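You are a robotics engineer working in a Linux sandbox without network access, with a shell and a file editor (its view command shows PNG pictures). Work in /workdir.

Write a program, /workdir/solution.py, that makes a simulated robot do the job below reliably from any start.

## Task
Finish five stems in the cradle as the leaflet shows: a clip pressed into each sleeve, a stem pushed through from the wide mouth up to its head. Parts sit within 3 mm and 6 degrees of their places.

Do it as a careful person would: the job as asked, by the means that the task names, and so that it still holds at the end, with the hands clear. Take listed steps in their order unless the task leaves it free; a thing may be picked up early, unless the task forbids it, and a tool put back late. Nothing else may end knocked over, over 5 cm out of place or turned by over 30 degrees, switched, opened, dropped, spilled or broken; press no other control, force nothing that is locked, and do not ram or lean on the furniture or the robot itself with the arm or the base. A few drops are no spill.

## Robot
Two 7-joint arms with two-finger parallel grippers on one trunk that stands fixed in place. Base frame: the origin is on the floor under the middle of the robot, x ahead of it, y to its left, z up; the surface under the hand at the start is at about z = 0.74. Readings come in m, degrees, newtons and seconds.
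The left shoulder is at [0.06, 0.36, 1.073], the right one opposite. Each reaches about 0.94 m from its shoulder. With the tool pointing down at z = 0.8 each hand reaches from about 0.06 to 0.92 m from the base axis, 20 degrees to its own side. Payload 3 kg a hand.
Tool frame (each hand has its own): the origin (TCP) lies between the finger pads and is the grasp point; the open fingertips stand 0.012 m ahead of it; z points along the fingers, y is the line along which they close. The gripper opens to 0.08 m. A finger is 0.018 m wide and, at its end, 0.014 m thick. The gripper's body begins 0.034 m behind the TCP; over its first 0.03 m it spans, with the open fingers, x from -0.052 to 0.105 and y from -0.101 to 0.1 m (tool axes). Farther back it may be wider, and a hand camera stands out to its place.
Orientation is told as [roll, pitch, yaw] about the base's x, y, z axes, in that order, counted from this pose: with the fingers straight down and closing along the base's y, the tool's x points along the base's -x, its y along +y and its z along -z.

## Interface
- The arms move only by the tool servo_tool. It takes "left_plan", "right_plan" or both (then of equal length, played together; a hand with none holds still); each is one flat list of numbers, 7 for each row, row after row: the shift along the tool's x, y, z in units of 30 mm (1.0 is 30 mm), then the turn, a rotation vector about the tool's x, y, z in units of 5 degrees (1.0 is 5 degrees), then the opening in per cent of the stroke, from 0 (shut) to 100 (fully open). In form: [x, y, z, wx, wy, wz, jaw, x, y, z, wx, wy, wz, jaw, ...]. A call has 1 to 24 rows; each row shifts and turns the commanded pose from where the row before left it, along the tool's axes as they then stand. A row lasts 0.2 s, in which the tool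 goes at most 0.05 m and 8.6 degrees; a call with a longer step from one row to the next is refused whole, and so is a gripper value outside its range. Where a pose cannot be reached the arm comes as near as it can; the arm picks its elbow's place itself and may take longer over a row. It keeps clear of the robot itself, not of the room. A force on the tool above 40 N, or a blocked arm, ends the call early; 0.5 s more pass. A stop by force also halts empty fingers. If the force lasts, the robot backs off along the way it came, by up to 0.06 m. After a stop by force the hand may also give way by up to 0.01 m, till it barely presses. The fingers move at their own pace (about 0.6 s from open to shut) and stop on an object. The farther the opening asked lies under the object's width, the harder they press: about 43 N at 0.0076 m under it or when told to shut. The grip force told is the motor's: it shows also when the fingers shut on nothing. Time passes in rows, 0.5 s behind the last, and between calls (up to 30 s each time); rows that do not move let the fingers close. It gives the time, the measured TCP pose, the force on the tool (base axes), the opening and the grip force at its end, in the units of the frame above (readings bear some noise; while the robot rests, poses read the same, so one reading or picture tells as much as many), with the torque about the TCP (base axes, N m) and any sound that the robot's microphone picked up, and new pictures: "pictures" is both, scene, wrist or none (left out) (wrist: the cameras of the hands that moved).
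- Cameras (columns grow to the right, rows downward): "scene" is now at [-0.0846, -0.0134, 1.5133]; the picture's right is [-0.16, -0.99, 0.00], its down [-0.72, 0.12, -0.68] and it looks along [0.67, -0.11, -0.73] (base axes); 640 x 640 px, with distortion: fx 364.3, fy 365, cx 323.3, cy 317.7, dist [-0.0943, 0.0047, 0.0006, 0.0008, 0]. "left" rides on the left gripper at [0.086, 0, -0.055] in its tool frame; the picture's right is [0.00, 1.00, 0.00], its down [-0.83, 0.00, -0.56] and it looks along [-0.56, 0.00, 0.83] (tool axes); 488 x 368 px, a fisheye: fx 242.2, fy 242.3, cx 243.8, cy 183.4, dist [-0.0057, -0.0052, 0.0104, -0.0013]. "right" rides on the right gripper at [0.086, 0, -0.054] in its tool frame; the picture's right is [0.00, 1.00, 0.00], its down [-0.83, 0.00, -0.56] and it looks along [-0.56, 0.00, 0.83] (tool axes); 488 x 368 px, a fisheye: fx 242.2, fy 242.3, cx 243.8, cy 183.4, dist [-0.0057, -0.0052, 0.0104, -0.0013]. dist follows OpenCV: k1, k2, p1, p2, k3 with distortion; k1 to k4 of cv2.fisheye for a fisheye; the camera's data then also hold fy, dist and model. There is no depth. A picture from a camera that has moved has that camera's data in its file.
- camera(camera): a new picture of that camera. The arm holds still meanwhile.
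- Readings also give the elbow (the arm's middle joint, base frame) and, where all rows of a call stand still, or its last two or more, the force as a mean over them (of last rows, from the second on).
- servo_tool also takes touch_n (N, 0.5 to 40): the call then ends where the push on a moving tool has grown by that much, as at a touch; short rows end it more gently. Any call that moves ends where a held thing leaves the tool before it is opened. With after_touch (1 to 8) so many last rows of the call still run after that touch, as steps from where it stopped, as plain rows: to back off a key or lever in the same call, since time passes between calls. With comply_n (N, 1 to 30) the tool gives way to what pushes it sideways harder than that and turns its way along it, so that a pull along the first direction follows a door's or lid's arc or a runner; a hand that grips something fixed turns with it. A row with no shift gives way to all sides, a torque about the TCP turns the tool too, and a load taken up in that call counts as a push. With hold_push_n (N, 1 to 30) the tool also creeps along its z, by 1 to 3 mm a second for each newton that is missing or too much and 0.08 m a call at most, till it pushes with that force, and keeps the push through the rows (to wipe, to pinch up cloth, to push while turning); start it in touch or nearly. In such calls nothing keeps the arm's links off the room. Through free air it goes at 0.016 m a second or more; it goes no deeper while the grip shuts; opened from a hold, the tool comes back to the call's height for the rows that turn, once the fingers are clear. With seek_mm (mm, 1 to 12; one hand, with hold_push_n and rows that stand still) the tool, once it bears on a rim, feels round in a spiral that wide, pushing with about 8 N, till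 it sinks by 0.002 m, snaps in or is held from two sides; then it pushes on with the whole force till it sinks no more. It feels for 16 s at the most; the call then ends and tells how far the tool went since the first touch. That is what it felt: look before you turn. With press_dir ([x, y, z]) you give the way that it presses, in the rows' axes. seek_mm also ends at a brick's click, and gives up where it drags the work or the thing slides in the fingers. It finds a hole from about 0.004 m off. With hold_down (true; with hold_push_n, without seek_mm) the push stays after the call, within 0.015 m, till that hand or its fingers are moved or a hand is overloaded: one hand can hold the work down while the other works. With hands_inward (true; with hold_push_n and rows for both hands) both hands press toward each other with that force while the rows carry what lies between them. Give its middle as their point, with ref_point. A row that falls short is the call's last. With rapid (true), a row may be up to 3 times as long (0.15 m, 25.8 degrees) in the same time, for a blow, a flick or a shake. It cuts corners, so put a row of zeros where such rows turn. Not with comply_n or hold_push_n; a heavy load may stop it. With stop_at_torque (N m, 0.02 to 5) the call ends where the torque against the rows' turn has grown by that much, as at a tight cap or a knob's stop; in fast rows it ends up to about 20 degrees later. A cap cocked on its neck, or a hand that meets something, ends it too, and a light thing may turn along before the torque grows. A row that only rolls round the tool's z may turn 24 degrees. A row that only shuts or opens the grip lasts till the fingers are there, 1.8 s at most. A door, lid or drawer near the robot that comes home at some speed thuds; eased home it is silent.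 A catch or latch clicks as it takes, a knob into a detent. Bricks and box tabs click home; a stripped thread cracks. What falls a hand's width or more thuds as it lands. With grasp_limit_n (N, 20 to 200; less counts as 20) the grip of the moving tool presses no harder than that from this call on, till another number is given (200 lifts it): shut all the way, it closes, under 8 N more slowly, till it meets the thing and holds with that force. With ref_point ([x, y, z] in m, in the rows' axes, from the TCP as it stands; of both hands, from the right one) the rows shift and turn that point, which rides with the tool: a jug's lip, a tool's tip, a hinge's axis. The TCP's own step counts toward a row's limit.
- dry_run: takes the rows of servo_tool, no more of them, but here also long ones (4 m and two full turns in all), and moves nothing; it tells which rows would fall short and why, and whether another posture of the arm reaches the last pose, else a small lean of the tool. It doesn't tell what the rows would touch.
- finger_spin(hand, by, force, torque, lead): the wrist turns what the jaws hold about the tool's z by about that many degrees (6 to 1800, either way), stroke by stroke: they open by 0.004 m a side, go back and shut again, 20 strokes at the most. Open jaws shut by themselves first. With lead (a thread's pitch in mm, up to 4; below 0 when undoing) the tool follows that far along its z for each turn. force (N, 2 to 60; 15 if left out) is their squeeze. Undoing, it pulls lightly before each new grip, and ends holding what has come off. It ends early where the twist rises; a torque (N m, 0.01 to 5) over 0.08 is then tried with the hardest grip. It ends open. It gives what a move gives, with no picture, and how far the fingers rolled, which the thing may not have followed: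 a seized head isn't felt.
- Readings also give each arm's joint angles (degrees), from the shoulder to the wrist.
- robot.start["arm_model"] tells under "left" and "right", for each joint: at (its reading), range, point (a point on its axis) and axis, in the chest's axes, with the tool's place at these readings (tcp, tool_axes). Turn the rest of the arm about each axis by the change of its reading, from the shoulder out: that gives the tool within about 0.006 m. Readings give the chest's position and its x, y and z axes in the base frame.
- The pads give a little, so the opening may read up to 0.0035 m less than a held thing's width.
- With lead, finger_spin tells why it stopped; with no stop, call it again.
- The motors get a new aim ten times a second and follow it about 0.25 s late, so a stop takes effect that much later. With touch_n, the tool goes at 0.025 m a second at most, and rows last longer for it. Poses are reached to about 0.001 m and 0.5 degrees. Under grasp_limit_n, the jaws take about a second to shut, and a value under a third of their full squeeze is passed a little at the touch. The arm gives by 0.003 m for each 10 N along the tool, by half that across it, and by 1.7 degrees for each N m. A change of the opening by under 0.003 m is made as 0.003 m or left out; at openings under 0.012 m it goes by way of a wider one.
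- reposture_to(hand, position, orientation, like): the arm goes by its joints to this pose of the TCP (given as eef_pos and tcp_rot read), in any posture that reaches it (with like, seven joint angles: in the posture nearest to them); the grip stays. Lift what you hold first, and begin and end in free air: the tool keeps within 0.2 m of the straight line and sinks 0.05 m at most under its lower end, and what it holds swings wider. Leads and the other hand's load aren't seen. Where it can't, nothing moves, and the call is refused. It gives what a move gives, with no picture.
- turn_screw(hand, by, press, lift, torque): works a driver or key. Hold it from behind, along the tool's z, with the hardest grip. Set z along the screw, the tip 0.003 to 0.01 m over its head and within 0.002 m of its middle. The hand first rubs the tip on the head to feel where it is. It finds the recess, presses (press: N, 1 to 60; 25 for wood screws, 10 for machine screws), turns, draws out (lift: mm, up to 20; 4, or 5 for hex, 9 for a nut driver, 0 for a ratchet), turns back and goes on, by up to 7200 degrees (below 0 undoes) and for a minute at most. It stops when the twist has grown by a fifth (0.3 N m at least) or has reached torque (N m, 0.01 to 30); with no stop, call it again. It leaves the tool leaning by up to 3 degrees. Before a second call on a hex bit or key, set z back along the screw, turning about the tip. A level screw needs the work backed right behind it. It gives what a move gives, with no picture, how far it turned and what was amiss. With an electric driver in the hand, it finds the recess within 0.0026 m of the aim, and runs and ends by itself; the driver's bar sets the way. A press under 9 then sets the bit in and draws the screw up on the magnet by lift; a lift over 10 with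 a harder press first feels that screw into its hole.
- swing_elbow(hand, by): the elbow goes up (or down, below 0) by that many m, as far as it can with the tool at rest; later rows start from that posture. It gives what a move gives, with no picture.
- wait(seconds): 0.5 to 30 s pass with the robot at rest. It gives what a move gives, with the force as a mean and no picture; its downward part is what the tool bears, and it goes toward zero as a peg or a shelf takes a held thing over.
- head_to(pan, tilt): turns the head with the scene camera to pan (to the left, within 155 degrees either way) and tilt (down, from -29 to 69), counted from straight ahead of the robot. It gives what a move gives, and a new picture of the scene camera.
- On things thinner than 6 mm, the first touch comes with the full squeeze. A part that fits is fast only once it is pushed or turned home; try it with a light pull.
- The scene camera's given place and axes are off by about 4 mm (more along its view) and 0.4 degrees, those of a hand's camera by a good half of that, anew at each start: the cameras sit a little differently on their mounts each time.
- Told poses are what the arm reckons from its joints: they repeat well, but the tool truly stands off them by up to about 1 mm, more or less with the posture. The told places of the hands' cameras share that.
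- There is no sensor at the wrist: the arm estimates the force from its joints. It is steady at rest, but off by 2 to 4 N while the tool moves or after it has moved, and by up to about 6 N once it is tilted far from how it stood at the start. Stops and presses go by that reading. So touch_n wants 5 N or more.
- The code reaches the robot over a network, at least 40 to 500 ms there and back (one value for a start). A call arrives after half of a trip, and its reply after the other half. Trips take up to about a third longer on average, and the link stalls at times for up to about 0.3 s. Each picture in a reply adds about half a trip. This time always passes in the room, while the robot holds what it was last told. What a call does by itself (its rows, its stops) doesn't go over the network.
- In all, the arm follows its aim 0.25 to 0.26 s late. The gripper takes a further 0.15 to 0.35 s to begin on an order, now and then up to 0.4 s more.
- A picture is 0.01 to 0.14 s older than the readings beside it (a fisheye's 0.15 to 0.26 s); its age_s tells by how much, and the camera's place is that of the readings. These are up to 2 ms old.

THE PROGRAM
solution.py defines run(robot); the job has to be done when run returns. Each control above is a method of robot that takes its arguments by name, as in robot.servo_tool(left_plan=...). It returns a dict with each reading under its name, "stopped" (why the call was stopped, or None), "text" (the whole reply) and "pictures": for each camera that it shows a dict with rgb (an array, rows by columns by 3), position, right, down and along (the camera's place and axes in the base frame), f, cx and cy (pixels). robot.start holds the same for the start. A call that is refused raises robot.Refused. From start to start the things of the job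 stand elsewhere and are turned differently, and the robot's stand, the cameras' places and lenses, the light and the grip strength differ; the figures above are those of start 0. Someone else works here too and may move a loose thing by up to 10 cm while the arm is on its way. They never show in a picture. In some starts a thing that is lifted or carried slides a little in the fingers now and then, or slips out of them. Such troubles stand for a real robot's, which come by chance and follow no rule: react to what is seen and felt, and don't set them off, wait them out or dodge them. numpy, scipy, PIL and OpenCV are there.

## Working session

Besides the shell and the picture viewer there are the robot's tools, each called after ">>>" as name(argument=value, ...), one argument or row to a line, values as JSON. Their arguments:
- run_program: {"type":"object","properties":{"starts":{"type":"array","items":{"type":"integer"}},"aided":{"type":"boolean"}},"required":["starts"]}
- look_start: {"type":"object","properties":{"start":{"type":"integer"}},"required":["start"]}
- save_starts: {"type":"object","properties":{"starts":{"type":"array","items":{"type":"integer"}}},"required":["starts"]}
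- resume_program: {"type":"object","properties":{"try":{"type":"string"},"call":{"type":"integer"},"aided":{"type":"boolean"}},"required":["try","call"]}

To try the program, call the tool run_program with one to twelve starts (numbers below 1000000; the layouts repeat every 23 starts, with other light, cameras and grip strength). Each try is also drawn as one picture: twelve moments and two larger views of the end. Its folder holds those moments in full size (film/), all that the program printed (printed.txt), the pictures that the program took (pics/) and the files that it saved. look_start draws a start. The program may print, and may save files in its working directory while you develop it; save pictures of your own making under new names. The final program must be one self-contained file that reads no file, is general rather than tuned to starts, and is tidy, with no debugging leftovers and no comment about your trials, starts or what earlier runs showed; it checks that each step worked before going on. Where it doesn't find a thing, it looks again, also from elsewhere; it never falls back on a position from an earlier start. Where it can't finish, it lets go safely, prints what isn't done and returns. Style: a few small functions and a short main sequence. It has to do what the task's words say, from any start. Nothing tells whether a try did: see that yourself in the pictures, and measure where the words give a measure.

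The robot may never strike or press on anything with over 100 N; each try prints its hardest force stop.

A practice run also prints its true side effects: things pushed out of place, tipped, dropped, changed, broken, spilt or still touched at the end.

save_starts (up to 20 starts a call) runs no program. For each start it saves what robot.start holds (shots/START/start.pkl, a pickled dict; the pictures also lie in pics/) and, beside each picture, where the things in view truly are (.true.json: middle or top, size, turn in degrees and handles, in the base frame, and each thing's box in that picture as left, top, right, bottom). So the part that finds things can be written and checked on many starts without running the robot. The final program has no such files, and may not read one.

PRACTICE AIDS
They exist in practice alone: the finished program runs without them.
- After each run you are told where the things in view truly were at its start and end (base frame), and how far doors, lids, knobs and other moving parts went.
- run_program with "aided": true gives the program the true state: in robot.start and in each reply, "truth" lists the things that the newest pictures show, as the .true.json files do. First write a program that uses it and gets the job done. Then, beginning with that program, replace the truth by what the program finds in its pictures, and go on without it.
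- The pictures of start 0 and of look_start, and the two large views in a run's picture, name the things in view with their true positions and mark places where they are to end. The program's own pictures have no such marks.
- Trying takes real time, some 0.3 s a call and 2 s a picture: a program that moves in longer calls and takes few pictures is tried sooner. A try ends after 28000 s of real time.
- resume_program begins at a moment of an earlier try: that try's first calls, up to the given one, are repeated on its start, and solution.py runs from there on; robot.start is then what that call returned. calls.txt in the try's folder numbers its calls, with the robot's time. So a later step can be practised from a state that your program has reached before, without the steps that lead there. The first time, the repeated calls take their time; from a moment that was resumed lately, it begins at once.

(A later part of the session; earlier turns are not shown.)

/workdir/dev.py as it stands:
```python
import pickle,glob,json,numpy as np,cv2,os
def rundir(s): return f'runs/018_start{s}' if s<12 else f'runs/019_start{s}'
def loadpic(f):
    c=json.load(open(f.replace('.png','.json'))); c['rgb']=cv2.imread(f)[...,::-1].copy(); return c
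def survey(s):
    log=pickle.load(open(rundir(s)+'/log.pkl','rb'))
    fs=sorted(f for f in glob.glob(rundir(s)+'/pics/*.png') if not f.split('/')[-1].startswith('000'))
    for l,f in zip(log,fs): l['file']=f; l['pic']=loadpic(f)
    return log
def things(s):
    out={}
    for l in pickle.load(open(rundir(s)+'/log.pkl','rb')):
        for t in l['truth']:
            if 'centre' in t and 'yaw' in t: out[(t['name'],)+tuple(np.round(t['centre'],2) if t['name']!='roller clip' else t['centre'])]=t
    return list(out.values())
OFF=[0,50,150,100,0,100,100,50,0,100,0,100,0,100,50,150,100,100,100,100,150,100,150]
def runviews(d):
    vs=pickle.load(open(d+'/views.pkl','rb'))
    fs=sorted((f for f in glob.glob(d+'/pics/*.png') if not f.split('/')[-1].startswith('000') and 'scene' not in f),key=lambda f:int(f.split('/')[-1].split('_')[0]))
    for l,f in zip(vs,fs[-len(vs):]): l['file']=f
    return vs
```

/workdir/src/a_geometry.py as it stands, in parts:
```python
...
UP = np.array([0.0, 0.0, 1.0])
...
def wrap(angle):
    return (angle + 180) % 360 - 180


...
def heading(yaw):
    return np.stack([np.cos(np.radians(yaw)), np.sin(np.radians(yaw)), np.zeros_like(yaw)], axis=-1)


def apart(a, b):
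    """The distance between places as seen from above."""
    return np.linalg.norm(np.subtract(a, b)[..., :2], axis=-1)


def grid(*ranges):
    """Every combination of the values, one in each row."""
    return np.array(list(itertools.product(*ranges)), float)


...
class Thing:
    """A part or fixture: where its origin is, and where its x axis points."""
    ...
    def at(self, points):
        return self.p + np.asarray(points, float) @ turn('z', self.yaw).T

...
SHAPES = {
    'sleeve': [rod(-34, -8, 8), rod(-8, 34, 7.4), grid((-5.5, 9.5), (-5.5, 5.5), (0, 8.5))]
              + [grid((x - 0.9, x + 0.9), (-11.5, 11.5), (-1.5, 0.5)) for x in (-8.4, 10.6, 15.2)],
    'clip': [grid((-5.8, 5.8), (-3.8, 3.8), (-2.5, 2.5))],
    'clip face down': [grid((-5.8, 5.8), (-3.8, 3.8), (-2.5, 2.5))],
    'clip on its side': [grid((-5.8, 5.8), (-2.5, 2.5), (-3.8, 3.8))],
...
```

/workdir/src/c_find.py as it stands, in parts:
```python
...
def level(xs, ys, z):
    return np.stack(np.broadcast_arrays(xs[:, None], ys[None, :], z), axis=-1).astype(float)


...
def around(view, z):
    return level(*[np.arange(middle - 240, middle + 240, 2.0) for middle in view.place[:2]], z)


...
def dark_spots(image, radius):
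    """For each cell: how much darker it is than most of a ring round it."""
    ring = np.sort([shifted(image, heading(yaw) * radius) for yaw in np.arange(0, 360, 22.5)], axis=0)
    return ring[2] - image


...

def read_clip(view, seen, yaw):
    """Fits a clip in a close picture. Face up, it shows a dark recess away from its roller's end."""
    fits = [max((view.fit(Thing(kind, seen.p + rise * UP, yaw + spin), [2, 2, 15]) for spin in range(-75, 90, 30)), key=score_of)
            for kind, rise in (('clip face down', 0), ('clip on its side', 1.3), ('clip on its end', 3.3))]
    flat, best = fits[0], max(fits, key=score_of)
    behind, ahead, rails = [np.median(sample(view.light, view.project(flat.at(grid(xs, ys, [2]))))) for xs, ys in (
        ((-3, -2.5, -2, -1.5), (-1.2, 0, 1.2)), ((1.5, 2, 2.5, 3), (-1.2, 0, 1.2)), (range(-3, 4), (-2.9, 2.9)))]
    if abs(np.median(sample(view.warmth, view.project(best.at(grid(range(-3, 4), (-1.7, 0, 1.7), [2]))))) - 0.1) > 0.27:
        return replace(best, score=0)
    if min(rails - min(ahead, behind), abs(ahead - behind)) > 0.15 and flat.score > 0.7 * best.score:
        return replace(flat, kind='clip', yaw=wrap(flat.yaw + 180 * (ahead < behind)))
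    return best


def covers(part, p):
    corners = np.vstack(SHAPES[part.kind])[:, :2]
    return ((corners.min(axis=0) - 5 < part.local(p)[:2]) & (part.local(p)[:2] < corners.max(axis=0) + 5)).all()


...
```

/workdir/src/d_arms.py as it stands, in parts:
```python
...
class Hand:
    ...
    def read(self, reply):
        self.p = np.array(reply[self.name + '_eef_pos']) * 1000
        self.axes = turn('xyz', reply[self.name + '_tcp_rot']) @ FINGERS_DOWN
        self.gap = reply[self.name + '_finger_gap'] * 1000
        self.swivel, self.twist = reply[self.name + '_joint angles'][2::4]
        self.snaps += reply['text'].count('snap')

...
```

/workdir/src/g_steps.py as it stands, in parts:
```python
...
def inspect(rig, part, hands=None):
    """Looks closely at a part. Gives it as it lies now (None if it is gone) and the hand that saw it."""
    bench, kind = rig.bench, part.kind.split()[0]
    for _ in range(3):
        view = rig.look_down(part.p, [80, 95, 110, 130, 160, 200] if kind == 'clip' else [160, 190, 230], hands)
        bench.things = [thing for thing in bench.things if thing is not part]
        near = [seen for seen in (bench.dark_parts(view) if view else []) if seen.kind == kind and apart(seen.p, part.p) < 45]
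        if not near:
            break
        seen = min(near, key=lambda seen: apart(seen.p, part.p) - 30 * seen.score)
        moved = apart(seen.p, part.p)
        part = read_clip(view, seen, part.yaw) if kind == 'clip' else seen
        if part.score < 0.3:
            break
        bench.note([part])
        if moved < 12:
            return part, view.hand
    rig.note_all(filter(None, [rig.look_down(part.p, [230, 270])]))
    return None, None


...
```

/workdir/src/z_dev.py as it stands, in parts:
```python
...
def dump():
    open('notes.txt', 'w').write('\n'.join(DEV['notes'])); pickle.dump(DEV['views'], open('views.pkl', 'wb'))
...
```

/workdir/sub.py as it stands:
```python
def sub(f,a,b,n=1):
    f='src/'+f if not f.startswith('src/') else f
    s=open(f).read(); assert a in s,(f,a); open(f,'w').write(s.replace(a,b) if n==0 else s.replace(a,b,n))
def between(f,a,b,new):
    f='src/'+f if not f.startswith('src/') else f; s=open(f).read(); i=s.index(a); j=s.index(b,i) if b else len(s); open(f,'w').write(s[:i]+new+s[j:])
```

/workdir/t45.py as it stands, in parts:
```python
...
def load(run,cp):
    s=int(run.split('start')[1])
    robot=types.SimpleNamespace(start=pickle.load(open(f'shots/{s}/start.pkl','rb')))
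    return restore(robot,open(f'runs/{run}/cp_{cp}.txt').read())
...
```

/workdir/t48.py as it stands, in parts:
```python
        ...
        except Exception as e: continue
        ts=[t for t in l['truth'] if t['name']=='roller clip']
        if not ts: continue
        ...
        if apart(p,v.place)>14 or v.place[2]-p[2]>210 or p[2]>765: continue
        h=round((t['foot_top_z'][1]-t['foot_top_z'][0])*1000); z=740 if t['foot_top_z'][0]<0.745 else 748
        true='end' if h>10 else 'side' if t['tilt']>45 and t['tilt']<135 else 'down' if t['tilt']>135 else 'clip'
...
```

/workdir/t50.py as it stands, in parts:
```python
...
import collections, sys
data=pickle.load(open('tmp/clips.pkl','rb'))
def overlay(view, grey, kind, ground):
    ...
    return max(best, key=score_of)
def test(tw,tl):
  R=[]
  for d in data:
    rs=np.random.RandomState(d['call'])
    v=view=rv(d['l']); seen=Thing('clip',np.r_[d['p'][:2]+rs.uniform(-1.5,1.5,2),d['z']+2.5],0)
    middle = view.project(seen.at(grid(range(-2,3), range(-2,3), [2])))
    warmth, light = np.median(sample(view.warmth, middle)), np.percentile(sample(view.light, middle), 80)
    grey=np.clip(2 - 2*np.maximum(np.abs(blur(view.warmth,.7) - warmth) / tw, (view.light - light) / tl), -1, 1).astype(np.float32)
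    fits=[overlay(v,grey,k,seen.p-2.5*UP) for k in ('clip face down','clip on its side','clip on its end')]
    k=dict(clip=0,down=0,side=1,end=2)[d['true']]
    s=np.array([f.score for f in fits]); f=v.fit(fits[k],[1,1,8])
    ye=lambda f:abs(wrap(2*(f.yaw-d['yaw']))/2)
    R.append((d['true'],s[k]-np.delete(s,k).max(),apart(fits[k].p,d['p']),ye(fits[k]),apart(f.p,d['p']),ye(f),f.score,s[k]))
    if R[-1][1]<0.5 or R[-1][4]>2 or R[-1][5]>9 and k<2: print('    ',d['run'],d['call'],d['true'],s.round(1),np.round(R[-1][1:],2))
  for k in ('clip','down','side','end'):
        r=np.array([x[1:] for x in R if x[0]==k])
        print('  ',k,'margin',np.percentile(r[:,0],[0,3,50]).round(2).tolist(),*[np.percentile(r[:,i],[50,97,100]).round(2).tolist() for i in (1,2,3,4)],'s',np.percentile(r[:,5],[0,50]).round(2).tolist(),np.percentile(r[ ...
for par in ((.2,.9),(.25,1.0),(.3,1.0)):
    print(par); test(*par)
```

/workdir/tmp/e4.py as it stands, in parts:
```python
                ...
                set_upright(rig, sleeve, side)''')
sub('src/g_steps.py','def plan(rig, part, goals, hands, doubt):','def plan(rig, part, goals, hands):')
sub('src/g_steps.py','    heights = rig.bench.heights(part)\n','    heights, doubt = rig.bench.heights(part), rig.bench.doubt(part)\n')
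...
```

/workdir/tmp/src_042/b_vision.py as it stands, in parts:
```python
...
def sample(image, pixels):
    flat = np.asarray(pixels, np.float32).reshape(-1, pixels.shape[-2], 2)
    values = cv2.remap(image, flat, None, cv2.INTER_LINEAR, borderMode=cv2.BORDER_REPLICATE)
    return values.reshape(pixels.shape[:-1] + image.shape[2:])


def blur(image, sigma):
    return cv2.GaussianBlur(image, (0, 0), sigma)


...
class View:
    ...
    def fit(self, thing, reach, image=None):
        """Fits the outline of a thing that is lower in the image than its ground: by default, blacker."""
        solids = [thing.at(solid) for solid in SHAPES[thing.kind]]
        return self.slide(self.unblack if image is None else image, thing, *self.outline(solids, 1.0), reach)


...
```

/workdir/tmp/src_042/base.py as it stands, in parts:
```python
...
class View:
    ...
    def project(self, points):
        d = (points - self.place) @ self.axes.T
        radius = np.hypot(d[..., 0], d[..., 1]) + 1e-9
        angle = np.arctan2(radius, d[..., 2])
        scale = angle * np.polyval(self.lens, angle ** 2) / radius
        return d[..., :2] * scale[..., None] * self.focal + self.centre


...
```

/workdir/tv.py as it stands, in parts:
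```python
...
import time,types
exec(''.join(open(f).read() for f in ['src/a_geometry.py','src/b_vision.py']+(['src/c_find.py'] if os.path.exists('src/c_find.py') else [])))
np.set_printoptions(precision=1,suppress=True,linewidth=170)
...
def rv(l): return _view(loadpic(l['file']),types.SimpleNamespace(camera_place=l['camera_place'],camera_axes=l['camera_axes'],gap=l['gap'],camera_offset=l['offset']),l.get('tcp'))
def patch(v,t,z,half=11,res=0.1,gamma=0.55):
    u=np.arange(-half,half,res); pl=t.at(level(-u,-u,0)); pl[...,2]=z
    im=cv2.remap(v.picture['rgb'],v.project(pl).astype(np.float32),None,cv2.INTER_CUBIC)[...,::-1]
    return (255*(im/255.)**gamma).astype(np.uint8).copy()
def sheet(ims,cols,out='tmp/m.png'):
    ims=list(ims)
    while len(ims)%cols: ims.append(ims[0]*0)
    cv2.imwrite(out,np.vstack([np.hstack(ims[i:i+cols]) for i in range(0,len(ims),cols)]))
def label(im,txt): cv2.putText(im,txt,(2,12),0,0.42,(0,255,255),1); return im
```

```bash
cd /workdir && python - <<'EOF'
s=open('t50.py').read()
a=s.index("    middle = view.project"); b=s.index("    fits=[")
s=s[:a]+"""    image = blur(tl * view.light + tw * np.abs(view.warmth - 0.1), 0.7)
    own = np.percentile(sample(image, view.project(seen.at(grid(range(-2, 3), range(-2, 3), [2])))), pc)
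    ground = np.percentile(sample(image, view.project(seen.p + 8.5 * heading(np.arange(0, 360, 10)))), pg)
    grey = np.clip((own + ground - 2 * image) / max(ground - own, 0.1), -1, 1).astype(np.float32)
"""+s[b:]
s=s.replace("def test(tw,tl):","def test(tw,tl,pc,pg):").replace("((.2,.9),(.25,1.0),(.3,1.0))","((1.5,.5,70,50),(1.5,.5,70,35),(1.5,.25,60,40),(1.5,0.8,75,40))").replace("uniform(-1.5,1.5,2)","uniform(-1,1,2)").replace("R[-1][1]<0.5 or R[-1][4]>2 or R[-1][5]>9 and k<2","(R[-1][1]<0.5 or R[-1][4]>2.3 or R[-1][5]>9 and k<2) and '020_start0' not in d['run']")
open('t50.py','w').write(s)
EOF
time python t50.py
```

```text
(1.5, 0.5, 70, 50)
     runs/042_start10 377 clip [21.3 14.3  9.5] [ 7.   3.5 53.   5.2 54.6  0.2 21.3]
     runs/042_start10 395 side [15.6 13.3  9.3] [-2.3  1.9  2.   1.4  1.2  0.6 13.3]
     runs/044_start15 375 clip [18.8 13.7  9.3] [ 5.1  0.6 18.   0.4 10.7  0.5 18.8]
     runs/044_start15 412 end [9.2 8.2 9.4] [ 0.1  1.  13.   0.8 13.4  0.5  9.3]
     runs/044_start7 272 clip [17.8 12.6  9.4] [ 5.2  2.  48.   2.2 54.   0.4 17.8]
     runs/044_start7 358 side [12.7 12.1  8.6] [-0.6  1.2  1.   1.5  0.8  0.6 12.1]
   clip margin [1.76, 2.18, 4.09] [1.02, 2.08, 3.47] [1.0, 15.3, 71.0] [0.92, 2.13, 5.21] [0.33, 11.04, 86.53] s [0.0, 0.63] [10.21, 14.43]
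   down margin [3.01, 3.14, 5.25] [0.79, 1.87, 1.94] [1.0, 1.0, 1.0] [0.74, 1.82, 1.89] [0.22, 0.47, 0.49] s [0.55, 0.59] [12.81, 17.45]
   side margin [-2.28, -2.07, 2.39] [1.0, 1.81, 1.89] [2.0, 3.76, 4.0] [0.84, 1.47, 1.49] [0.66, 1.17, 1.22] s [0.6, 0.62] [9.86, 11.09]
   end margin [0.12, 0.74, 1.95] [0.67, 1.06, 1.1] [13.0, 37.38, 66.0] [0.75, 1.0, 1.03] [12.55, 38.24, 66.0] s [0.46, 0.49] [6.9, 7.5]
(1.5, 0.5, 70, 35)
     runs/042_start10 377 clip [20.9 14.2  9.4] [ 6.7  3.5 53.   5.2 54.6  0.2 20.9]
     runs/044_start15 375 clip [18.7 13.7  9.3] [ 5.   0.6 18.   0.4 10.7  0.5 18.7]
     runs/044_start15 412 end [9.1 8.1 9.3] [ 0.2  1.  13.   0.8 13.4  0.5  9.3]
     runs/044_start7 272 clip [16.6 12.   9.4] [ 4.6  2.  48.   2.2 54.   0.4 16.6]
     runs/044_start7 358 side [11.7 11.8  8.5] [ 0.2  1.2  1.   1.5  0.8  0.6 11.8]
   clip margin [1.53, 2.1, 4.02] [1.02, 2.07, 3.47] [1.0, 18.7, 71.0] [0.92, 2.26, 5.21] [0.33, 12.12, 86.53] s [0.0, 0.63] [9.75, 14.22]
   down margin [3.0, 3.13, 5.19] [0.79, 1.87, 1.94] [1.0, 1.0, 1.0] [0.74, 1.82, 1.89] [0.22, 0.47, 0.49] s [0.55, 0.59] [12.79, 17.32]
   side margin [0.18, 0.23, 2.57] [1.0, 1.81, 1.89] [2.0, 3.76, 4.0] [0.84, 1.47, 1.49] [0.66, 1.17, 1.22] s [0.6, 0.62] [9.83, 11.04]
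   end margin [0.25, 0.9, 2.02] [0.67, 1.06, 1.1] [13.0, 37.38, 66.0] [0.75, 1.0, 1.03] [12.55, 38.24, 66.0] s [0.46, 0.49] [6.85, 7.47]
(1.5, 0.25, 60, 40)
     runs/042_start10 377 clip [19.  13.   9.2] [ 6.   2.6 87.   2.5 88.2  0.2 19. ]
     runs/044_start15 375 clip [17.1 12.8  9. ] [ 4.3  0.7 18.   0.4 11.1  0.5 17.1]
     runs/044_start7 272 clip [16.7 12.   9.1] [ 4.7  2.5 38.   2.1 52.4  0.4 16.7]
     runs/044_start7 277 clip [13.5  9.9  8.6] [ 3.7  1.   8.   1.2  9.5  0.5 13.5]
   clip margin [1.8, 1.94, 3.92] [1.03, 2.51, 3.62] [1.0, 19.6, 87.0] [0.94, 2.16, 4.54] [0.34, 19.6, 88.18] s [0.0, 0.63] [10.59, 14.06]
   down margin [2.76, 2.89, 4.78] [0.79, 1.87, 1.94] [1.0, 1.0, 1.0] [0.74, 1.82, 1.89] [0.22, 0.47, 0.49] s [0.55, 0.59] [12.47, 16.53]
   side margin [1.15, 1.22, 2.28] [1.0, 1.81, 1.89] [2.0, 3.76, 4.0] [0.84, 1.47, 1.49] [0.66, 1.17, 1.22] s [0.6, 0.62] [9.1, 10.84]
   end margin [2.17, 2.2, 2.39] [0.66, 0.99, 1.02] [13.0, 37.38, 66.0] [0.77, 1.01, 1.04] [12.55, 38.24, 66.0] s [0.46, 0.49] [6.03, 6.5]
(1.5, 0.8, 75, 40)
     runs/041_start10 296 clip [15.8 11.4  8.9] [ 4.4  3.4 43.   2.6 31.   0.2 15.8]
     runs/042_start10 377 clip [21.5 14.4  9.5] [ 7.   3.5 63.   5.5 61.4  0.2 21.5]
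     runs/042_start10 395 side [12.7 13.   9.3] [ 0.3  1.9  2.   1.4  1.2  0.6 13. ]
     runs/044_start15 375 clip [19.3 13.9  9.4] [ 5.4  0.6 18.   0.4 10.7  0.5 19.3]
     runs/044_start15 412 end [10.8  8.7  9.4] [-1.4  1.  13.   0.8 13.4  0.5  9.4]
     runs/044_start15 482 end [9.1 8.1 9.2] [ 0.1  0.3 13.   0.7 11.9  0.5  9.2]
     runs/044_start15 489 end [10.1  8.3  9.2] [-0.8  0.9 13.   0.8 14.1  0.5  9.2]
     runs/044_start15 530 end [5.5 7.2 7.6] [ 0.4  0.7 66.   0.7 66.   0.6  7.6]
     runs/044_start7 272 clip [18.3 12.7  9.5] [ 5.6  2.1 48.   2.2 53.8  0.4 18.3]
     runs/044_start7 358 side [13.1 12.2  8.7] [-0.9  1.2  1.   1.5  0.8  0.6 12.2]
   clip margin [1.7, 2.38, 4.3] [1.04, 2.3, 3.47] [1.0, 20.5, 71.0] [0.92, 2.24, 5.47] [0.34, 16.6, 86.53] s [0.0, 0.63] [10.0, 14.8]
   down margin [3.16, 3.29, 5.41] [0.79, 1.67, 1.73] [1.0, 1.0, 1.0] [0.74, 1.84, 1.91] [0.22, 0.47, 0.49] s [0.55, 0.59] [12.99, 17.94]
   side margin [-0.92, -0.77, 1.96] [0.52, 1.81, 1.89] [2.0, 3.76, 4.0] [0.86, 1.47, 1.49] [0.66, 1.17, 1.22] s [0.6, 0.62] [10.27, 11.32]
   end margin [-1.36, -1.07, 1.73] [0.73, 1.06, 1.1] [13.0, 37.38, 66.0] [0.78, 1.0, 1.03] [12.55, 38.24, 66.0] s [0.46, 0.49] [7.32, 8.07]
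real	0m42.305s
user	0m42.271s
sys	0m0.232s
```

```bash
cd /workdir && cat > t51.py <<'EOF'
from tv import *
data=pickle.load(open('tmp/clips.pkl','rb'))
ims=[]
for key in (('042_start10',377),('044_start7',272),('044_start7',277),('044_start15',375),('041_start10',296),('042_start10',395)):
    d=[d for d in data if (d['run'][5:],d['call'])==key][0]
    v=rv(d['l']); t=Thing('c',d['p'],d['yaw']); tt=min([t for t in d['l']['truth'] if t['name']=='roller clip'],key=lambda t:apart(np.array(t['centre'])*1000,d['p']))
    ims.append(label(patch(v,t,d['z']+4,half=16,res=0.14),f"{key} {v.place[2]-d['p'][2]:.0f} t{tt['tilt']}"))
    print(key,d['p'],d['z'],tt['tilt'],tt['foot_top_z'])
    u=np.arange(-16,16,.14); pl=t.at(level(-u,-u,0)); pl[...,2]=d['z']+4
    I=sample(blur(.25*v.light+1.5*np.abs(v.warmth-.1),.7),v.project(pl)); I=(I-I.min())/(np.percentile(I,98)-I.min())
    ims.append(np.uint8(np.clip(I,0,1)*255)[...,None].repeat(3,2))
sheet(ims,6)
EOF
python t51.py
```

```text
('042_start10', 377) [881.  75. 750.] 748 0 [0.748, 0.753]
('044_start7', 272) [646.  40. 742.] 740 0 [0.74, 0.745]
('044_start7', 277) [646.  40. 742.] 740 0 [0.74, 0.745]
('044_start15', 375) [893. 159. 742.] 740 0 [0.74, 0.745]
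('041_start10', 296) [881.  75. 750.] 748 0 [0.748, 0.753]
('042_start10', 395) [876.  87. 744.] 740 90 [0.74, 0.747]
```

View /workdir/tmp/m.png

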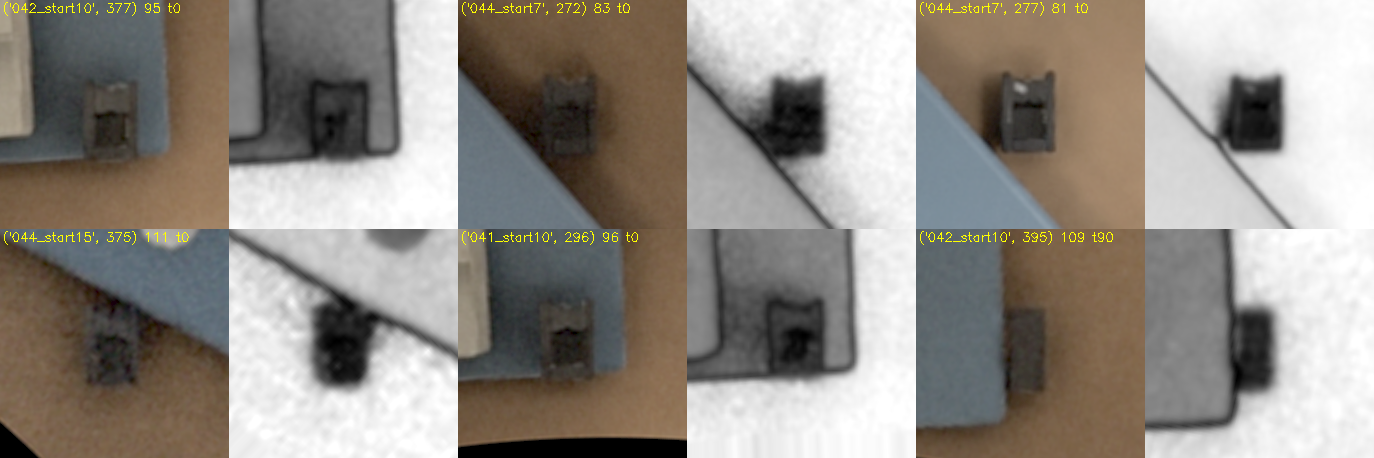

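```bash
cd /workdir && cat > t50.py <<'EOF'
from tv import *
from multiprocessing import Pool
data=[d for d in pickle.load(open('tmp/clips.pkl','rb')) if '020_start0' not in d['run']]
def one(a):
    d,(el,ew,tl)=a
    rs=np.random.RandomState(d['call'])
    v=view=rv(d['l']); seen=Thing('clip',np.r_[d['p'][:2]+rs.uniform(-1,1,2),d['z']+2.5],0)
    middle=view.project(seen.at(grid(range(-2, 3), range(-2, 3), [2])))
    w0=np.percentile(sample(view.warmth,middle),50)
    tint=np.abs(view.warmth-w0)
    l0=np.percentile(sample(view.light,middle),60)
    im=el*np.maximum(view.light,l0-0.1)+ew*tint
    image = blur(tl * view.light + 1.5*tint, 0.7)
    own = np.percentile(sample(image, middle), 60)
    ground = np.percentile(sample(image, view.project(seen.p + 8.5 * heading(np.arange(0, 360, 10)))), 40)
    grey = np.clip((own + ground - 2 * image) / max(ground - own, 0.1), -1, 1).astype(np.float32)
    fits=[max((v.fit(Thing(kind, seen.p + rise * UP, spin), [2.5, 2.5, 15],im) for spin in range(-75, 90, 30)), key=score_of) for kind, rise in (('clip face down', 0), ('clip on its side', 1.3), ('clip on its end', 3.3))]
    def cover(f):
        x, y, z = SHAPES[f.kind][0].max(axis=0)
        return sample(grey, view.project(f.at(grid(np.linspace(-x, x, 25)[1::2], np.linspace(-y, y, 17)[1::2], [z])))).mean() * x * y
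    k=dict(clip=0,down=0,side=1,end=2)[d['true']]
    s=np.array([cover(f) for f in fits]); f=fits[k]
    return (d['true'],s[k]-np.delete(s,k).max(),apart(f.p,d['p']),abs(wrap(2*(f.yaw-d['yaw']))/2),f.score,d['run'],d['call'],s)
for par in ((1,.6,.25),(1,1,.25),(.6,1.5,.25),(1,1.5,.4)):
  print(par)
  with Pool(2) as P: R=P.map(one,[(d,par) for d in data])
  for x in R:
    if x[1]<0.5 or x[2]>2.2 or x[3]>6 and x[0]!='end': print('     ',x[5],x[6],x[0],x[7].round(1),np.round(x[1:5],2))
  for k in ('clip','down','side','end'):
        r=np.array([x[1:5] for x in R if x[0]==k])
        print('  ',k,'margin',np.percentile(r[:,0],[0,3,50]).round(2).tolist(),*[np.percentile(r[:,i],[50,97,100]).round(2).tolist() for i in (1,2)],'s',np.percentile(r[:,3],[0,3,50]).round(2).tolist())
EOF
time python t50.py
```

```text
(1, 0.6, 0.25)
      runs/030_start0 384 clip [12.3  8.6  7.7] [3.7 2.3 2.2 0.6]
      runs/044_start15 375 clip [16.9  8.3  5.8] [8.6 0.2 7.5 0.5]
   clip margin [1.39, 2.51, 4.1] [0.95, 1.73, 2.26] [1.74, 3.44, 7.51] s [0.24, 0.45, 0.58]
   down margin [2.69, 2.86, 5.58] [0.98, 1.86, 1.92] [1.08, 2.65, 2.75] s [0.55, 0.55, 0.57]
   side margin [1.09, 1.13, 2.4] [0.67, 1.47, 1.48] [2.1, 2.23, 2.24] s [0.54, 0.54, 0.63]
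   end margin [1.66, 2.02, 2.89] [0.7, 0.97, 1.01] [12.81, 40.21, 69.75] s [0.35, 0.37, 0.43]
(1, 1, 0.25)
      runs/030_start0 384 clip [12.3  8.6  7.7] [3.7 2.2 2.6 0.7]
      runs/044_start15 375 clip [16.9 12.   5.9] [4.9 0.2 7.5 0.5]
   clip margin [1.41, 2.31, 4.0] [0.93, 1.7, 2.23] [1.86, 3.38, 7.51] s [0.31, 0.52, 0.64]
   down margin [2.68, 2.85, 5.53] [0.95, 1.89, 1.96] [1.08, 2.96, 3.08] s [0.62, 0.62, 0.63]
   side margin [0.95, 0.97, 2.4] [0.67, 1.46, 1.47] [1.68, 2.11, 2.13] s [0.59, 0.6, 0.69]
   end margin [1.74, 2.03, 2.87] [0.68, 0.94, 0.95] [12.8, 39.96, 69.75] s [0.42, 0.45, 0.52]
(0.6, 1.5, 0.25)
      runs/030_start0 384 clip [12.3  8.5  8. ] [3.8 2.3 2.9 0.6]
      runs/044_start15 375 clip [16.9 12.   6. ] [4.9 0.  9.1 0.5]
   clip margin [1.46, 2.32, 3.99] [0.92, 1.65, 2.3] [2.56, 5.07, 9.11] s [0.46, 0.51, 0.58]
   down margin [2.54, 2.73, 5.57] [1.14, 1.95, 2.0] [1.08, 3.74, 3.91] s [0.56, 0.57, 0.6]
   side margin [0.98, 0.99, 2.32] [0.64, 1.48, 1.49] [1.78, 3.02, 3.09] s [0.55, 0.56, 0.64]
   end margin [2.02, 2.34, 2.89] [0.61, 0.89, 0.93] [13.48, 40.53, 70.68] s [0.44, 0.47, 0.55]
(1, 1.5, 0.4)
      runs/044_start15 375 clip [17.5 12.3  6.2] [5.2 0.  8.7 0.6]
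      runs/044_start7 358 side [11.3 11.7  7.6] [0.3 1.5 1.7 0.7]
   clip margin [1.55, 2.15, 3.85] [0.91, 1.7, 2.18] [2.07, 3.86, 8.65] s [0.49, 0.59, 0.69]
   down margin [2.8, 2.96, 5.51] [0.95, 1.89, 1.96] [1.08, 2.96, 3.08] s [0.67, 0.67, 0.69]
   side margin [0.32, 0.39, 2.5] [0.67, 1.49, 1.5] [1.68, 2.09, 2.13] s [0.65, 0.66, 0.76]
   end margin [1.16, 1.47, 2.8] [0.68, 0.91, 0.91] [13.03, 40.31, 70.21] s [0.51, 0.54, 0.62]
real	0m31.290s
user	0m54.048s
sys	0m6.427s
```

```bash
cd /workdir && cat > tmp/e5.py <<'EOF'
from sub import *
between('src/c_find.py','def read_clip(','def covers(','''def cover(view, image, clip):
    """The area of a clip's top, weighed by what the image shows there."""
    x, y, z = SHAPES[clip.kind][0].max(axis=0)
    return sample(image, view.project(clip.at(level(np.linspace(-x, x, 25)[1::2], np.linspace(-y, y, 17)[1::2], z)))).mean() * x * y


def fit_clip(view, seen):
    """The shape and pose that best cover the grey patch at which a clip is seen in a close picture."""
    middle, ring = view.project(seen.at(grid(range(-2, 3), range(-2, 3), [2]))), view.project(seen.p + 8.5 * heading(np.arange(0, 360, 10)))
    warmth = np.median(sample(view.warmth, middle))
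    tint = np.abs(view.warmth - warmth)
    edges = tint + np.maximum(view.light, np.percentile(sample(view.light, middle), 60) - 0.1)
    fits = [max((view.fit(Thing(kind, seen.p + rise * UP, yaw), [2.5, 2.5, 15], edges) for yaw in range(0, 180, 30)), key=score_of)
            for kind, rise in (('clip face down', 0), ('clip on its side', 1.3), ('clip on its end', 3.3))]
    unlike = blur(tint + view.light / 6, 0.7)
    own, ground = np.percentile(sample(unlike, middle), 60), np.percentile(sample(unlike, ring), 40)
    grey = np.float32(np.clip((own + ground - 2 * unlike) / max(ground - own, 0.07), -1, 1))
    clip = view.fit(max(fits, key=lambda fit: cover(view, grey, fit)), [0.7, 0.7, 4], edges)
    return clip if abs(warmth - 0.1) < 0.27 else replace(clip, score=0)


def read_clip(view, seen):
    """A clip as a close picture shows it. Face up, it has a dark recess away from its roller's end."""
    clip = fit_clip(view, seen)
    behind, ahead, rails = [np.median(sample(view.light, view.project(clip.at(grid(xs, ys, [2]))))) for xs, ys in (
        ((-3, -2.5, -2, -1.5), (-1.2, 0, 1.2)), ((1.5, 2, 2.5, 3), (-1.2, 0, 1.2)), (range(-3, 4), (-2.9, 2.9)))]
    if clip.kind == 'clip face down' and min(rails - min(ahead, behind), abs(ahead - behind)) > 0.15:
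        return replace(clip, kind='clip', yaw=wrap(clip.yaw + 180 * (ahead < behind)))
    return clip


''')
sub('src/g_steps.py','read_clip(view, seen, part.yaw)','read_clip(view, seen)')
EOF
PYTHONPATH=. python tmp/e5.py; cat > t50.py <<'EOF'
from tv import *
from multiprocessing import Pool
data=[d for d in pickle.load(open('tmp/clips.pkl','rb'))]
def one(d):
    rs=np.random.RandomState(d['call'])
    v=view=rv(d['l']); seen=Thing('clip',np.r_[d['p'][:2]+rs.uniform(-1,1,2),d['z']+2.5],0)
    f=clip=read_clip(v,seen)
    behind, ahead, rails = [np.median(sample(view.light, view.project(clip.at(grid(xs, ys, [2]))))) for xs, ys in (
        ((-3, -2.5, -2, -1.5), (-1.2, 0, 1.2)), ((1.5, 2, 2.5, 3), (-1.2, 0, 1.2)), (range(-3, 4), (-2.9, 2.9)))]
    return (d['true'],f.kind.split()[-1],apart(f.p,d['p']),abs(wrap(f.yaw-d['yaw'])),f.score,rails-min(ahead,behind),abs(ahead-behind),d['run'],d['call'])
with Pool(2) as P: R=P.map(one,data)
for x in R:
    if x[0]!=x[1] or x[2]>2.2 or x[3]>5 and x[0]=='clip' or x[0]=='down' or x[0]=='clip' and min(x[5:7])<0.22: print('     ',x[7],x[8],x[0],x[1],np.round(x[2:7],2).tolist())
r=np.array([x[2:7] for x in R if x[0]=='clip']); print(np.percentile(r,[2,10,50,90,98],axis=0).round(2).tolist())
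EOF
time python t50.py
```

```text
      runs/020_start0 38 clip side [3.33, 169.19, 0.0, 0.56, 0.1]
      runs/020_start0 42 clip down [0.94, 5.0, 0.0, 0.06, 0.09]
      runs/020_start0 50 clip side [2.63, 132.85, 0.0, 0.23, 0.17]
      runs/020_start14 51 down down [0.14, 179.92, 0.63, 0.02, 0.19]
      runs/022_start3 281 clip down [0.57, 0.54, 0.61, 0.32, 0.01]
      runs/025_start3 214 clip clip [0.66, 0.32, 0.65, 0.16, 0.5]
      runs/030_start14 341 down down [1.91, 179.86, 0.61, 0.01, 0.09]
      runs/030_start14 363 down clip [0.8, 179.85, 0.66, 0.27, 0.19]
      runs/030_start6 223 clip clip [1.35, 0.3, 0.59, 0.49, 0.18]
      runs/030_start6 416 clip clip [0.55, 0.49, 0.68, 0.33, 0.2]
      runs/041_start10 248 clip clip [0.65, 0.35, 0.7, 0.22, 0.2]
      runs/042_start10 248 clip clip [0.49, 0.41, 0.71, 0.22, 0.2]
      runs/042_start2 156 clip clip [0.53, 0.01, 0.77, 0.36, 0.22]
      runs/044_start4 251 clip clip [0.65, 179.9, 0.33, 1.24, 1.05]
      runs/044_start4 335 clip clip [0.38, 0.47, 0.71, 0.32, 0.19]
      runs/044_start7 272 clip down [0.91, 177.6, 0.47, 0.05, 0.29]
[[0.2, 0.0, 0.2, 0.2, 0.14], [0.42, 0.01, 0.58, 0.33, 0.26], [0.91, 0.4, 0.68, 0.47, 0.52], [1.52, 1.14, 0.73, 0.58, 0.71], [1.91, 147.38, 0.78, 0.63, 0.75]]
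real	0m8.306s
user	0m14.383s
sys	0m1.925s
```

```bash
cd /workdir && cat > t51.py <<'EOF'
from tv import *
data=pickle.load(open('tmp/clips.pkl','rb'))
ims=[]
for key in (('022_start3',281),('030_start14',363),('044_start4',251),('044_start7',272),('025_start3',214),('030_start6',223),('041_start10',248),('044_start4',335),('020_start0',38),('020_start0',50),('030_start14',341),('042_start2',156)):
    d=[d for d in data if (d['run'][5:],d['call'])==key][0]
    v=rv(d['l']); t=Thing('c',d['p'],d['yaw'])
    ims.append(label(patch(v,t,d['z']+4,half=11,res=0.1),f"{key} {v.place[2]-d['p'][2]:.0f}"))
    c=read_clip(v,Thing('clip',np.r_[d['p'][:2],d['z']+2.5],0)); c.yaw=c.yaw+180*(abs(wrap(c.yaw-d['yaw']))>90)
    L=sample(v.light,v.project(c.at(level(np.arange(-5,5.1,1),np.array([-2.9,-1.2,-.6,0,.6,1.2,2.9]),2))))
    ref=np.median(L[:,[0,6]])
    print(key,d['true'],((L[:,1:6].mean(1)-ref)*100).round().astype(int))
sheet(ims,6)
EOF
python t51.py
```

```text
('022_start3', 281) clip [  0   4 -28 -39 -40 -44 -78 -47 -11  28  58]
('030_start14', 363) down [  2 -14 -13 -12 -11 -11 -17 -57   8  38  83]
('044_start4', 251) clip [ -26  -28  -17  -10   -4    1 -114 -129  -85  -78  -22]
('044_start7', 272) clip [  4  16  -6 -13 -12 -15 -20   4  34  42  67]
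('025_start3', 214) clip [  9  -4 -33 -29 -29 -27 -36  10  28  22  30]
('030_start6', 223) clip [ -5 -18 -49 -58 -68 -62 -76 -47   4  20  41]
('041_start10', 248) clip [ -3  19 -24 -23 -21 -21 -43  -5  18  59  92]
('044_start4', 335) clip [  0  -1 -31 -28 -28 -27 -71 -22  30  26  82]
('020_start0', 38) clip [-48 -49 -50 -51 -52 -52 -52 -51 -51 -51 -51]
('020_start0', 50) clip [ -8 -29 -32 -30 -30 -28 -27 -27 -23 -17 -10]
('030_start14', 341) down [ -1  -4  -1  -5  -2  -6 -26   5  25  26  31]
('042_start2', 156) clip [  3  -7 -42 -40 -40 -41 -81 -28  22  36  76]
```

View /workdir/tmp/m.png

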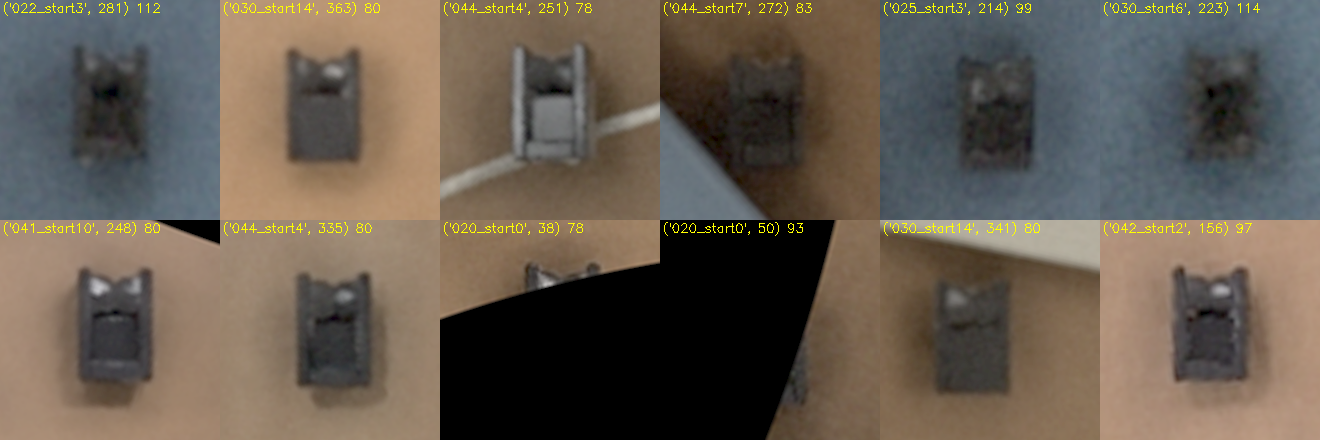

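```bash
cd /workdir && cat > t50.py <<'EOF'
from tv import *
from multiprocessing import Pool
data=[d for d in pickle.load(open('tmp/clips.pkl','rb')) if d['true'] in ('clip','down') and not ('020_start0' in d['run'] and d['call']>35)]
def one(d):
    rs=np.random.RandomState(d['call'])
    v=view=rv(d['l']); seen=Thing('clip',np.r_[d['p'][:2]+rs.uniform(-1,1,2),d['z']+2.5],0)
    c=fit_clip(v,seen); c.yaw=c.yaw+180*((abs(wrap(c.yaw-d['yaw']))>90))
    L=sample(v.light,v.project(c.at(level(np.arange(-6,6.1,.5),np.arange(-3.5,3.6,.5),2))))
    return d['true'],d['run'],d['call'],L
with Pool(2) as P: R=P.map(one,data)
pickle.dump(R,open('tmp/prof.pkl','wb'))
EOF
python t50.py; cat > t52.py <<'EOF'
import pickle,numpy as np
R=pickle.load(open('tmp/prof.pkl','rb')); X=np.arange(-6,6.1,.5); Y=np.arange(-3.5,3.6,.5)
def seg(L,x0,x1,y0,y1): return L[(X>=x0)&(X<=x1)][:,(abs(Y)>=y0)&(abs(Y)<=y1)]
def rep(name,f):
    v=np.array([f(r[3]) for r in R]); up=np.array([r[0]=='clip' for r in R]); o=np.argsort(np.where(up,v,9))[:4]
    print(name,'up',np.percentile(v[up],[0,2,5,10,50]).round(2),'down',v[~up].round(2),[(R[i][1][5:],R[i][2]) for i in o])
for a,b,w in ((3,5,1),(3.5,5,1),(4,5.5,1),(3,5,2),(2.5,4.5,2),(3,5.5,1.5)):
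    g=lambda L:seg(L,a,b,0,w).mean()-seg(L,0.5,2,0,1.5).mean(1).min()
    rep(f'dir{a,b,w}',lambda L:g(L)-g(L[::-1]))
g=lambda L:seg(L,0.5,5,0,2).std()
rep('std',lambda L:g(L)-g(L[::-1]))
rep('rails',lambda L:np.median(seg(L,-3,0,2.5,3))-np.median(seg(L,-3,0,0,1.5)))
rep('rails3',lambda L:np.mean(seg(L,-3,0,3,3))-np.mean(seg(L,-2.5,0,0,1.5)))
rep('railsmax',lambda L:seg(L,-3,0,0,3).mean(0)[[0,1,-1,-2]].reshape(2,2).max(1).min()-np.mean(seg(L,-2.5,0,0,1.5)))
rep('ptp',lambda L:np.ptp(seg(L,-3,0,0,3).mean(0)))
rep('back',lambda L:seg(L,-5,-4,0,2).mean()-seg(L,-3,-.5,0,1.5).mean())
rep('both',lambda L:seg(L,-5,-4,0,2).mean()/2+np.mean(seg(L,-3,0,3,3))/2-seg(L,-3,-.5,0,1.5).mean())
EOF
python t52.py
```

```text
dir(3, 5, 1) up [-0.15  0.26  0.4   0.49  0.72] down [0.49 0.51 1.1 ] [('044_start15', 232), ('020_start14', 47), ('044_start15', 375), ('030_start14', 445)]
dir(3.5, 5, 1) up [-0.26  0.16  0.34  0.43  0.67] down [0.5  0.53 1.17] [('044_start15', 232), ('020_start14', 47), ('044_start15', 375), ('030_start14', 445)]
dir(4, 5.5, 1) up [-0.48  0.06  0.25  0.4   0.66] down [0.32 0.47 1.23] [('044_start15', 232), ('044_start15', 375), ('020_start14', 47), ('041_start10', 296)]
dir(3, 5, 2) up [-0.13  0.23  0.37  0.47  0.71] down [0.48 0.54 1.07] [('044_start15', 232), ('020_start14', 47), ('030_start14', 290), ('030_start14', 445)]
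dir(2.5, 4.5, 2) up [0.1  0.3  0.4  0.49 0.74] down [0.49 0.52 0.88] [('044_start15', 232), ('020_start14', 47), ('030_start14', 290), ('030_start14', 445)]
dir(3, 5.5, 1.5) up [-0.2   0.19  0.37  0.46  0.71] down [0.38 0.5  1.12] [('044_start15', 232), ('044_start15', 375), ('020_start14', 47), ('030_start14', 290)]
std up [-0.08  0.05  0.07  0.1   0.21] down [0.16 0.22 0.43] [('020_start14', 47), ('041_start10', 296), ('030_start14', 290), ('044_start4', 189)]
rails up [-0.12  0.09  0.21  0.26  0.42] down [0.04 0.02 0.05] [('044_start4', 251), ('044_start7', 272), ('025_start3', 214), ('041_start10', 248)]
rails3 up [0.05 0.19 0.25 0.31 0.45] down [0.02 0.03 0.06] [('044_start7', 272), ('025_start3', 214), ('044_start4', 251), ('041_start10', 248)]
railsmax up [0.03 0.11 0.21 0.25 0.42] down [ 0.04 -0.02  0.03] [('044_start7', 272), ('044_start4', 251), ('025_start3', 214), ('044_start4', 335)]
ptp up [0.1  0.33 0.4  0.42 0.59] down [0.11 0.13 0.11] [('044_start7', 272), ('025_start3', 214), ('026_start3', 214), ('042_start10', 248)]
back up [-0.12  0.17  0.21  0.27  0.42] down [0.01 0.   0.  ] [('044_start4', 251), ('026_start3', 342), ('044_start15', 375), ('044_start15', 335)]
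both up [0.05 0.22 0.25 0.29 0.44] down [0.01 0.01 0.03] [('044_start4', 251), ('044_start7', 272), ('025_start3', 214), ('026_start3', 342)]
```

```bash
cd /workdir && grep "##" runs/044_start4/notes.txt | awk '{n=substr($1,2)+0; if(n>=245&&n<=300)print}' | cut -c1-170; for r in runs/0[234]*; do grep -H "## inspect clip" $r/notes.txt 2>/dev/null | awk '{e=$(NF-2); if (e>20||e<-20) print}' | cut -c1-150; done | grep -v 044_start15 | head -20
```

```text
[245] ## press True [814.8 -65.3 800.4]
[247] ## press_clip snap [815.5 -67.3 775.5] 53s
[251] ## inspect clip [ 645.  -145.5  742.5] -110 s0.36 err [ 1.  -0.5 -1.5] 180 left 8s
[251] ## plan 0.8 right [-90.  20.   0.] o19 -> GOAL [725.6 -64.7 785.5] 90 0s
[258] ## inspect clip [ 644.2 -143.9  742.5] 67 s0.42 err [ 0.2  1.1 -1.5] -3 right 17s
[258] ## plan 0.5 right [90. 20.  0.] o19 -> GOAL [770.3 -65.  785.5] 90 0s
[263] ## take True gap 10.5 6s
[266] ## in_hand clip [762.8 -64.6 803.3] 90 s0.37 err [-1.2  0.4 -1.7] -9 shift [-0.   4.6  0. ] 0s
[274] ## press False [776.7 -63.9 800.9]
[283] ## press False [777.5 -64.8 799.9]
[294] ## press False [775.3 -64.2 800.3]
runs/022_start3/notes.txt:[381] ## inspect clip [713.8 -56.9 742.5] -12 s0.48 err [-99.2 -93.9 -43.5] -102 left 11s
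runs/022_start3/notes.txt:[388] ## inspect clip [714.1 -57.5 742.5] -10 s0.43 err [-98.9 -94.5 -43.5] -100 left 8s
runs/022_start3/notes.txt:[394] ## inspect clip [714.  -56.8 742.5] -6 s0.35 err [-99.  -93.8 -43.5] -96 left 8s
runs/022_start3/notes.txt:[401] ## inspect clip [714.  -57.3 742.5] -8 s0.40 err [-99.  -94.3 -43.5] -98 left 8s
runs/022_start3/notes.txt:[407] ## inspect clip [713.8 -57.  742.5] -7 s0.37 err [-99.2 -94.  -43.5] -97 left 9s
runs/022_start3/notes.txt:[412] ## inspect clip [714.9 -55.8 742.5] -12 s0.45 no truth right 15s
runs/022_start3/notes.txt:[420] ## inspect clip [713.1 -57.2 742.5] -13 s0.49 err [-99.9 -94.2 -43.5] -103 right 10s
runs/022_start3/notes.txt:[425] ## inspect clip [713.8 -57.5 742.5] -9 s0.44 err [-99.2 -94.5 -43.5] -99 left 16s
runs/022_start3/notes.txt:[432] ## inspect clip [711.1 -58.8 742.5] -108 s0.47 err [-101.9  -95.8  -43.5] 162 left 8s
runs/022_start3/notes.txt:[446] ## inspect clip [711.  -58.2 742.5] -113 s0.39 err [-102.   -95.2  -43.5] 157 left 9s
runs/022_start3/notes.txt:[453] ## inspect clip on its side [710.3 -58.2 743.8] -113 s0.45 err [-102.7  -95.2  -42.2] 157 left 8s
runs/022_start3/notes.txt:[464] ## inspect clip [713.6 -57.1 742.5] -14 s0.44 err [-99.4 -94.1 -43.5] -104 left 7s
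runs/022_start3/notes.txt:[469] ## inspect clip [711.1 -58.8 742.5] -106 s0.45 err [-101.9  -95.8  -43.5] 164 right 16s
runs/022_start3/notes.txt:[481] ## inspect clip [720.9 -58.6 742.5] -11 s0.46 err [-92.1 -95.6 -43.5] -101 right 9s
runs/022_start3/notes.txt:[486] ## inspect clip [717.6 -59.8 742.5] -109 s0.48 err [-95.4 -96.8 -43.5] 161 left 14s
runs/022_start3/notes.txt:[494] ## inspect clip on its side [716.3 -59.6 743.8] -111 s0.54 err [-96.7 -96.6 -42.2] 159 left 8s
runs/022_start3/notes.txt:[504] ## inspect clip [720.  -58.3 742.5] -13 s0.44 err [-93.  -95.3 -43.5] -103 left 8s
runs/022_start3/notes.txt:[509] ## inspect clip [720.3 -58.5 742.5] -11 s0.47 err [-92.7 -95.5 -43.5] -101 right 17s
runs/022_start3/notes.txt:[518] ## inspect clip [719.8 -58.5 742.5] -13 s0.47 err [-93.2 -95.5 -43.5] -103 right 10s
runs/022_start3/notes.txt:[527] ## inspect clip [719.8 -58.3 742.5] -11 s0.51 err [-93.2 -95.3 -43.5] -101 right 11s
```

```bash
cd /workdir && cat > tmp/e5.py <<'EOF'
from sub import *
between('src/c_find.py','def read_clip(','def covers(','''def read_clip(view, seen):
    """A clip as a close picture shows it. Its roller shines beyond a dark gap; face up, it has a recess behind that."""
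    def light(xs, ys):
        return sample(view.light, view.project(clip.at(level(np.array(xs), np.array(ys), 2)))).mean(axis=1)

    clip, inner, across = fit_clip(view, seen), np.arange(0.5, 2.1, 0.5), np.arange(-1.5, 1.6, 0.5)
    if clip.kind != 'clip face down':
        return clip
    ahead, behind = [light(way * (inner + 2.25), across).mean() - light(way * inner, across).min() for way in (1, -1)]
    clip.yaw = wrap(clip.yaw + 180 * (behind > ahead))
    rim = (light([-5, -4.5, -4], across).mean() + light(range(-3, 1), [-3, 3]).mean()) / 2
    return replace(clip, kind='clip') if rim - light(range(-3, 0), across).mean() > 0.06 else clip


''')
EOF
PYTHONPATH=. python tmp/e5.py; cat > t50.py <<'EOF'
from tv import *
from multiprocessing import Pool
data=[d for d in pickle.load(open('tmp/clips.pkl','rb'))]
def one(d):
    rs=np.random.RandomState(d['call'])
    v=view=rv(d['l']); seen=Thing('clip',np.r_[d['p'][:2]+rs.uniform(-1,1,2),d['z']+2.5],0)
    f=clip=read_clip(v,seen)
    return (d['true'],f.kind.split()[-1],apart(f.p,d['p']),abs(wrap(f.yaw-d['yaw'])),f.score,d['run'],d['call'])
with Pool(2) as P: R=P.map(one,data)
for x in R:
    if x[0]!=x[1] or x[2]>2.2 or x[3]>5 and x[0]=='clip' or x[0]=='down' or x[4]<0.45: print('     ',x[5],x[6],x[0],x[1],np.round(x[2:5],2).tolist())
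# false candidates
for run in sorted(glob.glob('runs/0[234]*_start*')):
  if not os.path.exists(run+'/views.pkl'): continue
  try: ls=runviews(run)
  except Exception: continue
  n=0
  for l in ls:
    if l.get('tag')=='clip' and 'camera_place' in l and l.get('truth'):
        v=rv(l)
        if v.place[2]>900 or any(t['name']=='roller clip' and apart(np.array(t['centre'])*1000,v.place)<25 for t in l['truth']): continue
        places=around(v,745)[110:130,110:130]; im=sample(blur(v.unblack,1),v.project(places)); s=dark_spots(im,5.5)[5:-5,5:-5]; c=np.unravel_index(s.argmax(),s.shape); p=places[5:-5,5:-5][c]
        n+=1
        if n<3: f=read_clip(v,Thing('clip',np.r_[p[:2],742.5],0)); print('FALSE',run,l['call'],p,round(s.max(),2),f.kind,round(f.score,2))
EOF
time python t50.py
```

```text
      runs/020_start0 38 clip side [3.33, 169.19, 0.0]
      runs/020_start0 42 clip down [0.94, 175.0, 0.0]
      runs/020_start0 50 clip side [2.63, 132.85, 0.0]
      runs/020_start14 51 down down [0.14, 0.08, 0.63]
      runs/030_start14 341 down down [1.91, 0.14, 0.61]
      runs/030_start14 363 down down [0.8, 0.15, 0.66]
      runs/044_start15 412 end end [0.79, 166.77, 0.42]
      runs/044_start4 251 clip clip [0.65, 0.1, 0.33]
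FALSE runs/022_start3 372 [713.2 -54.5 745. ] 0.81 clip face down 0
FALSE runs/022_start3 381 [710.8 -53.6 745. ] 1.52 clip on its end 0
FALSE runs/030_start14 431 [796.8 -58.7 745. ] 0.43 clip on its side 0.53
FALSE runs/030_start14 438 [790. -59. 745.] 0.43 clip on its side 0.52
FALSE runs/041_start10 308 [856.5 127.8 745. ] 0.01 clip face down 0
FALSE runs/042_start10 388 [862.9 113.9 745. ] -0.01 clip on its end 0
FALSE runs/044_start4 404 [779.8 231.7 745. ] 0.03 clip face down 0
FALSE runs/044_start7 289 [786.7 -58.8 745. ] 0.39 clip on its side 0.53
FALSE runs/044_start7 298 [871.6 -56.6 745. ] 0.67 clip on its side 0.45
real	0m12.501s
user	0m18.405s
sys	0m2.368s
```

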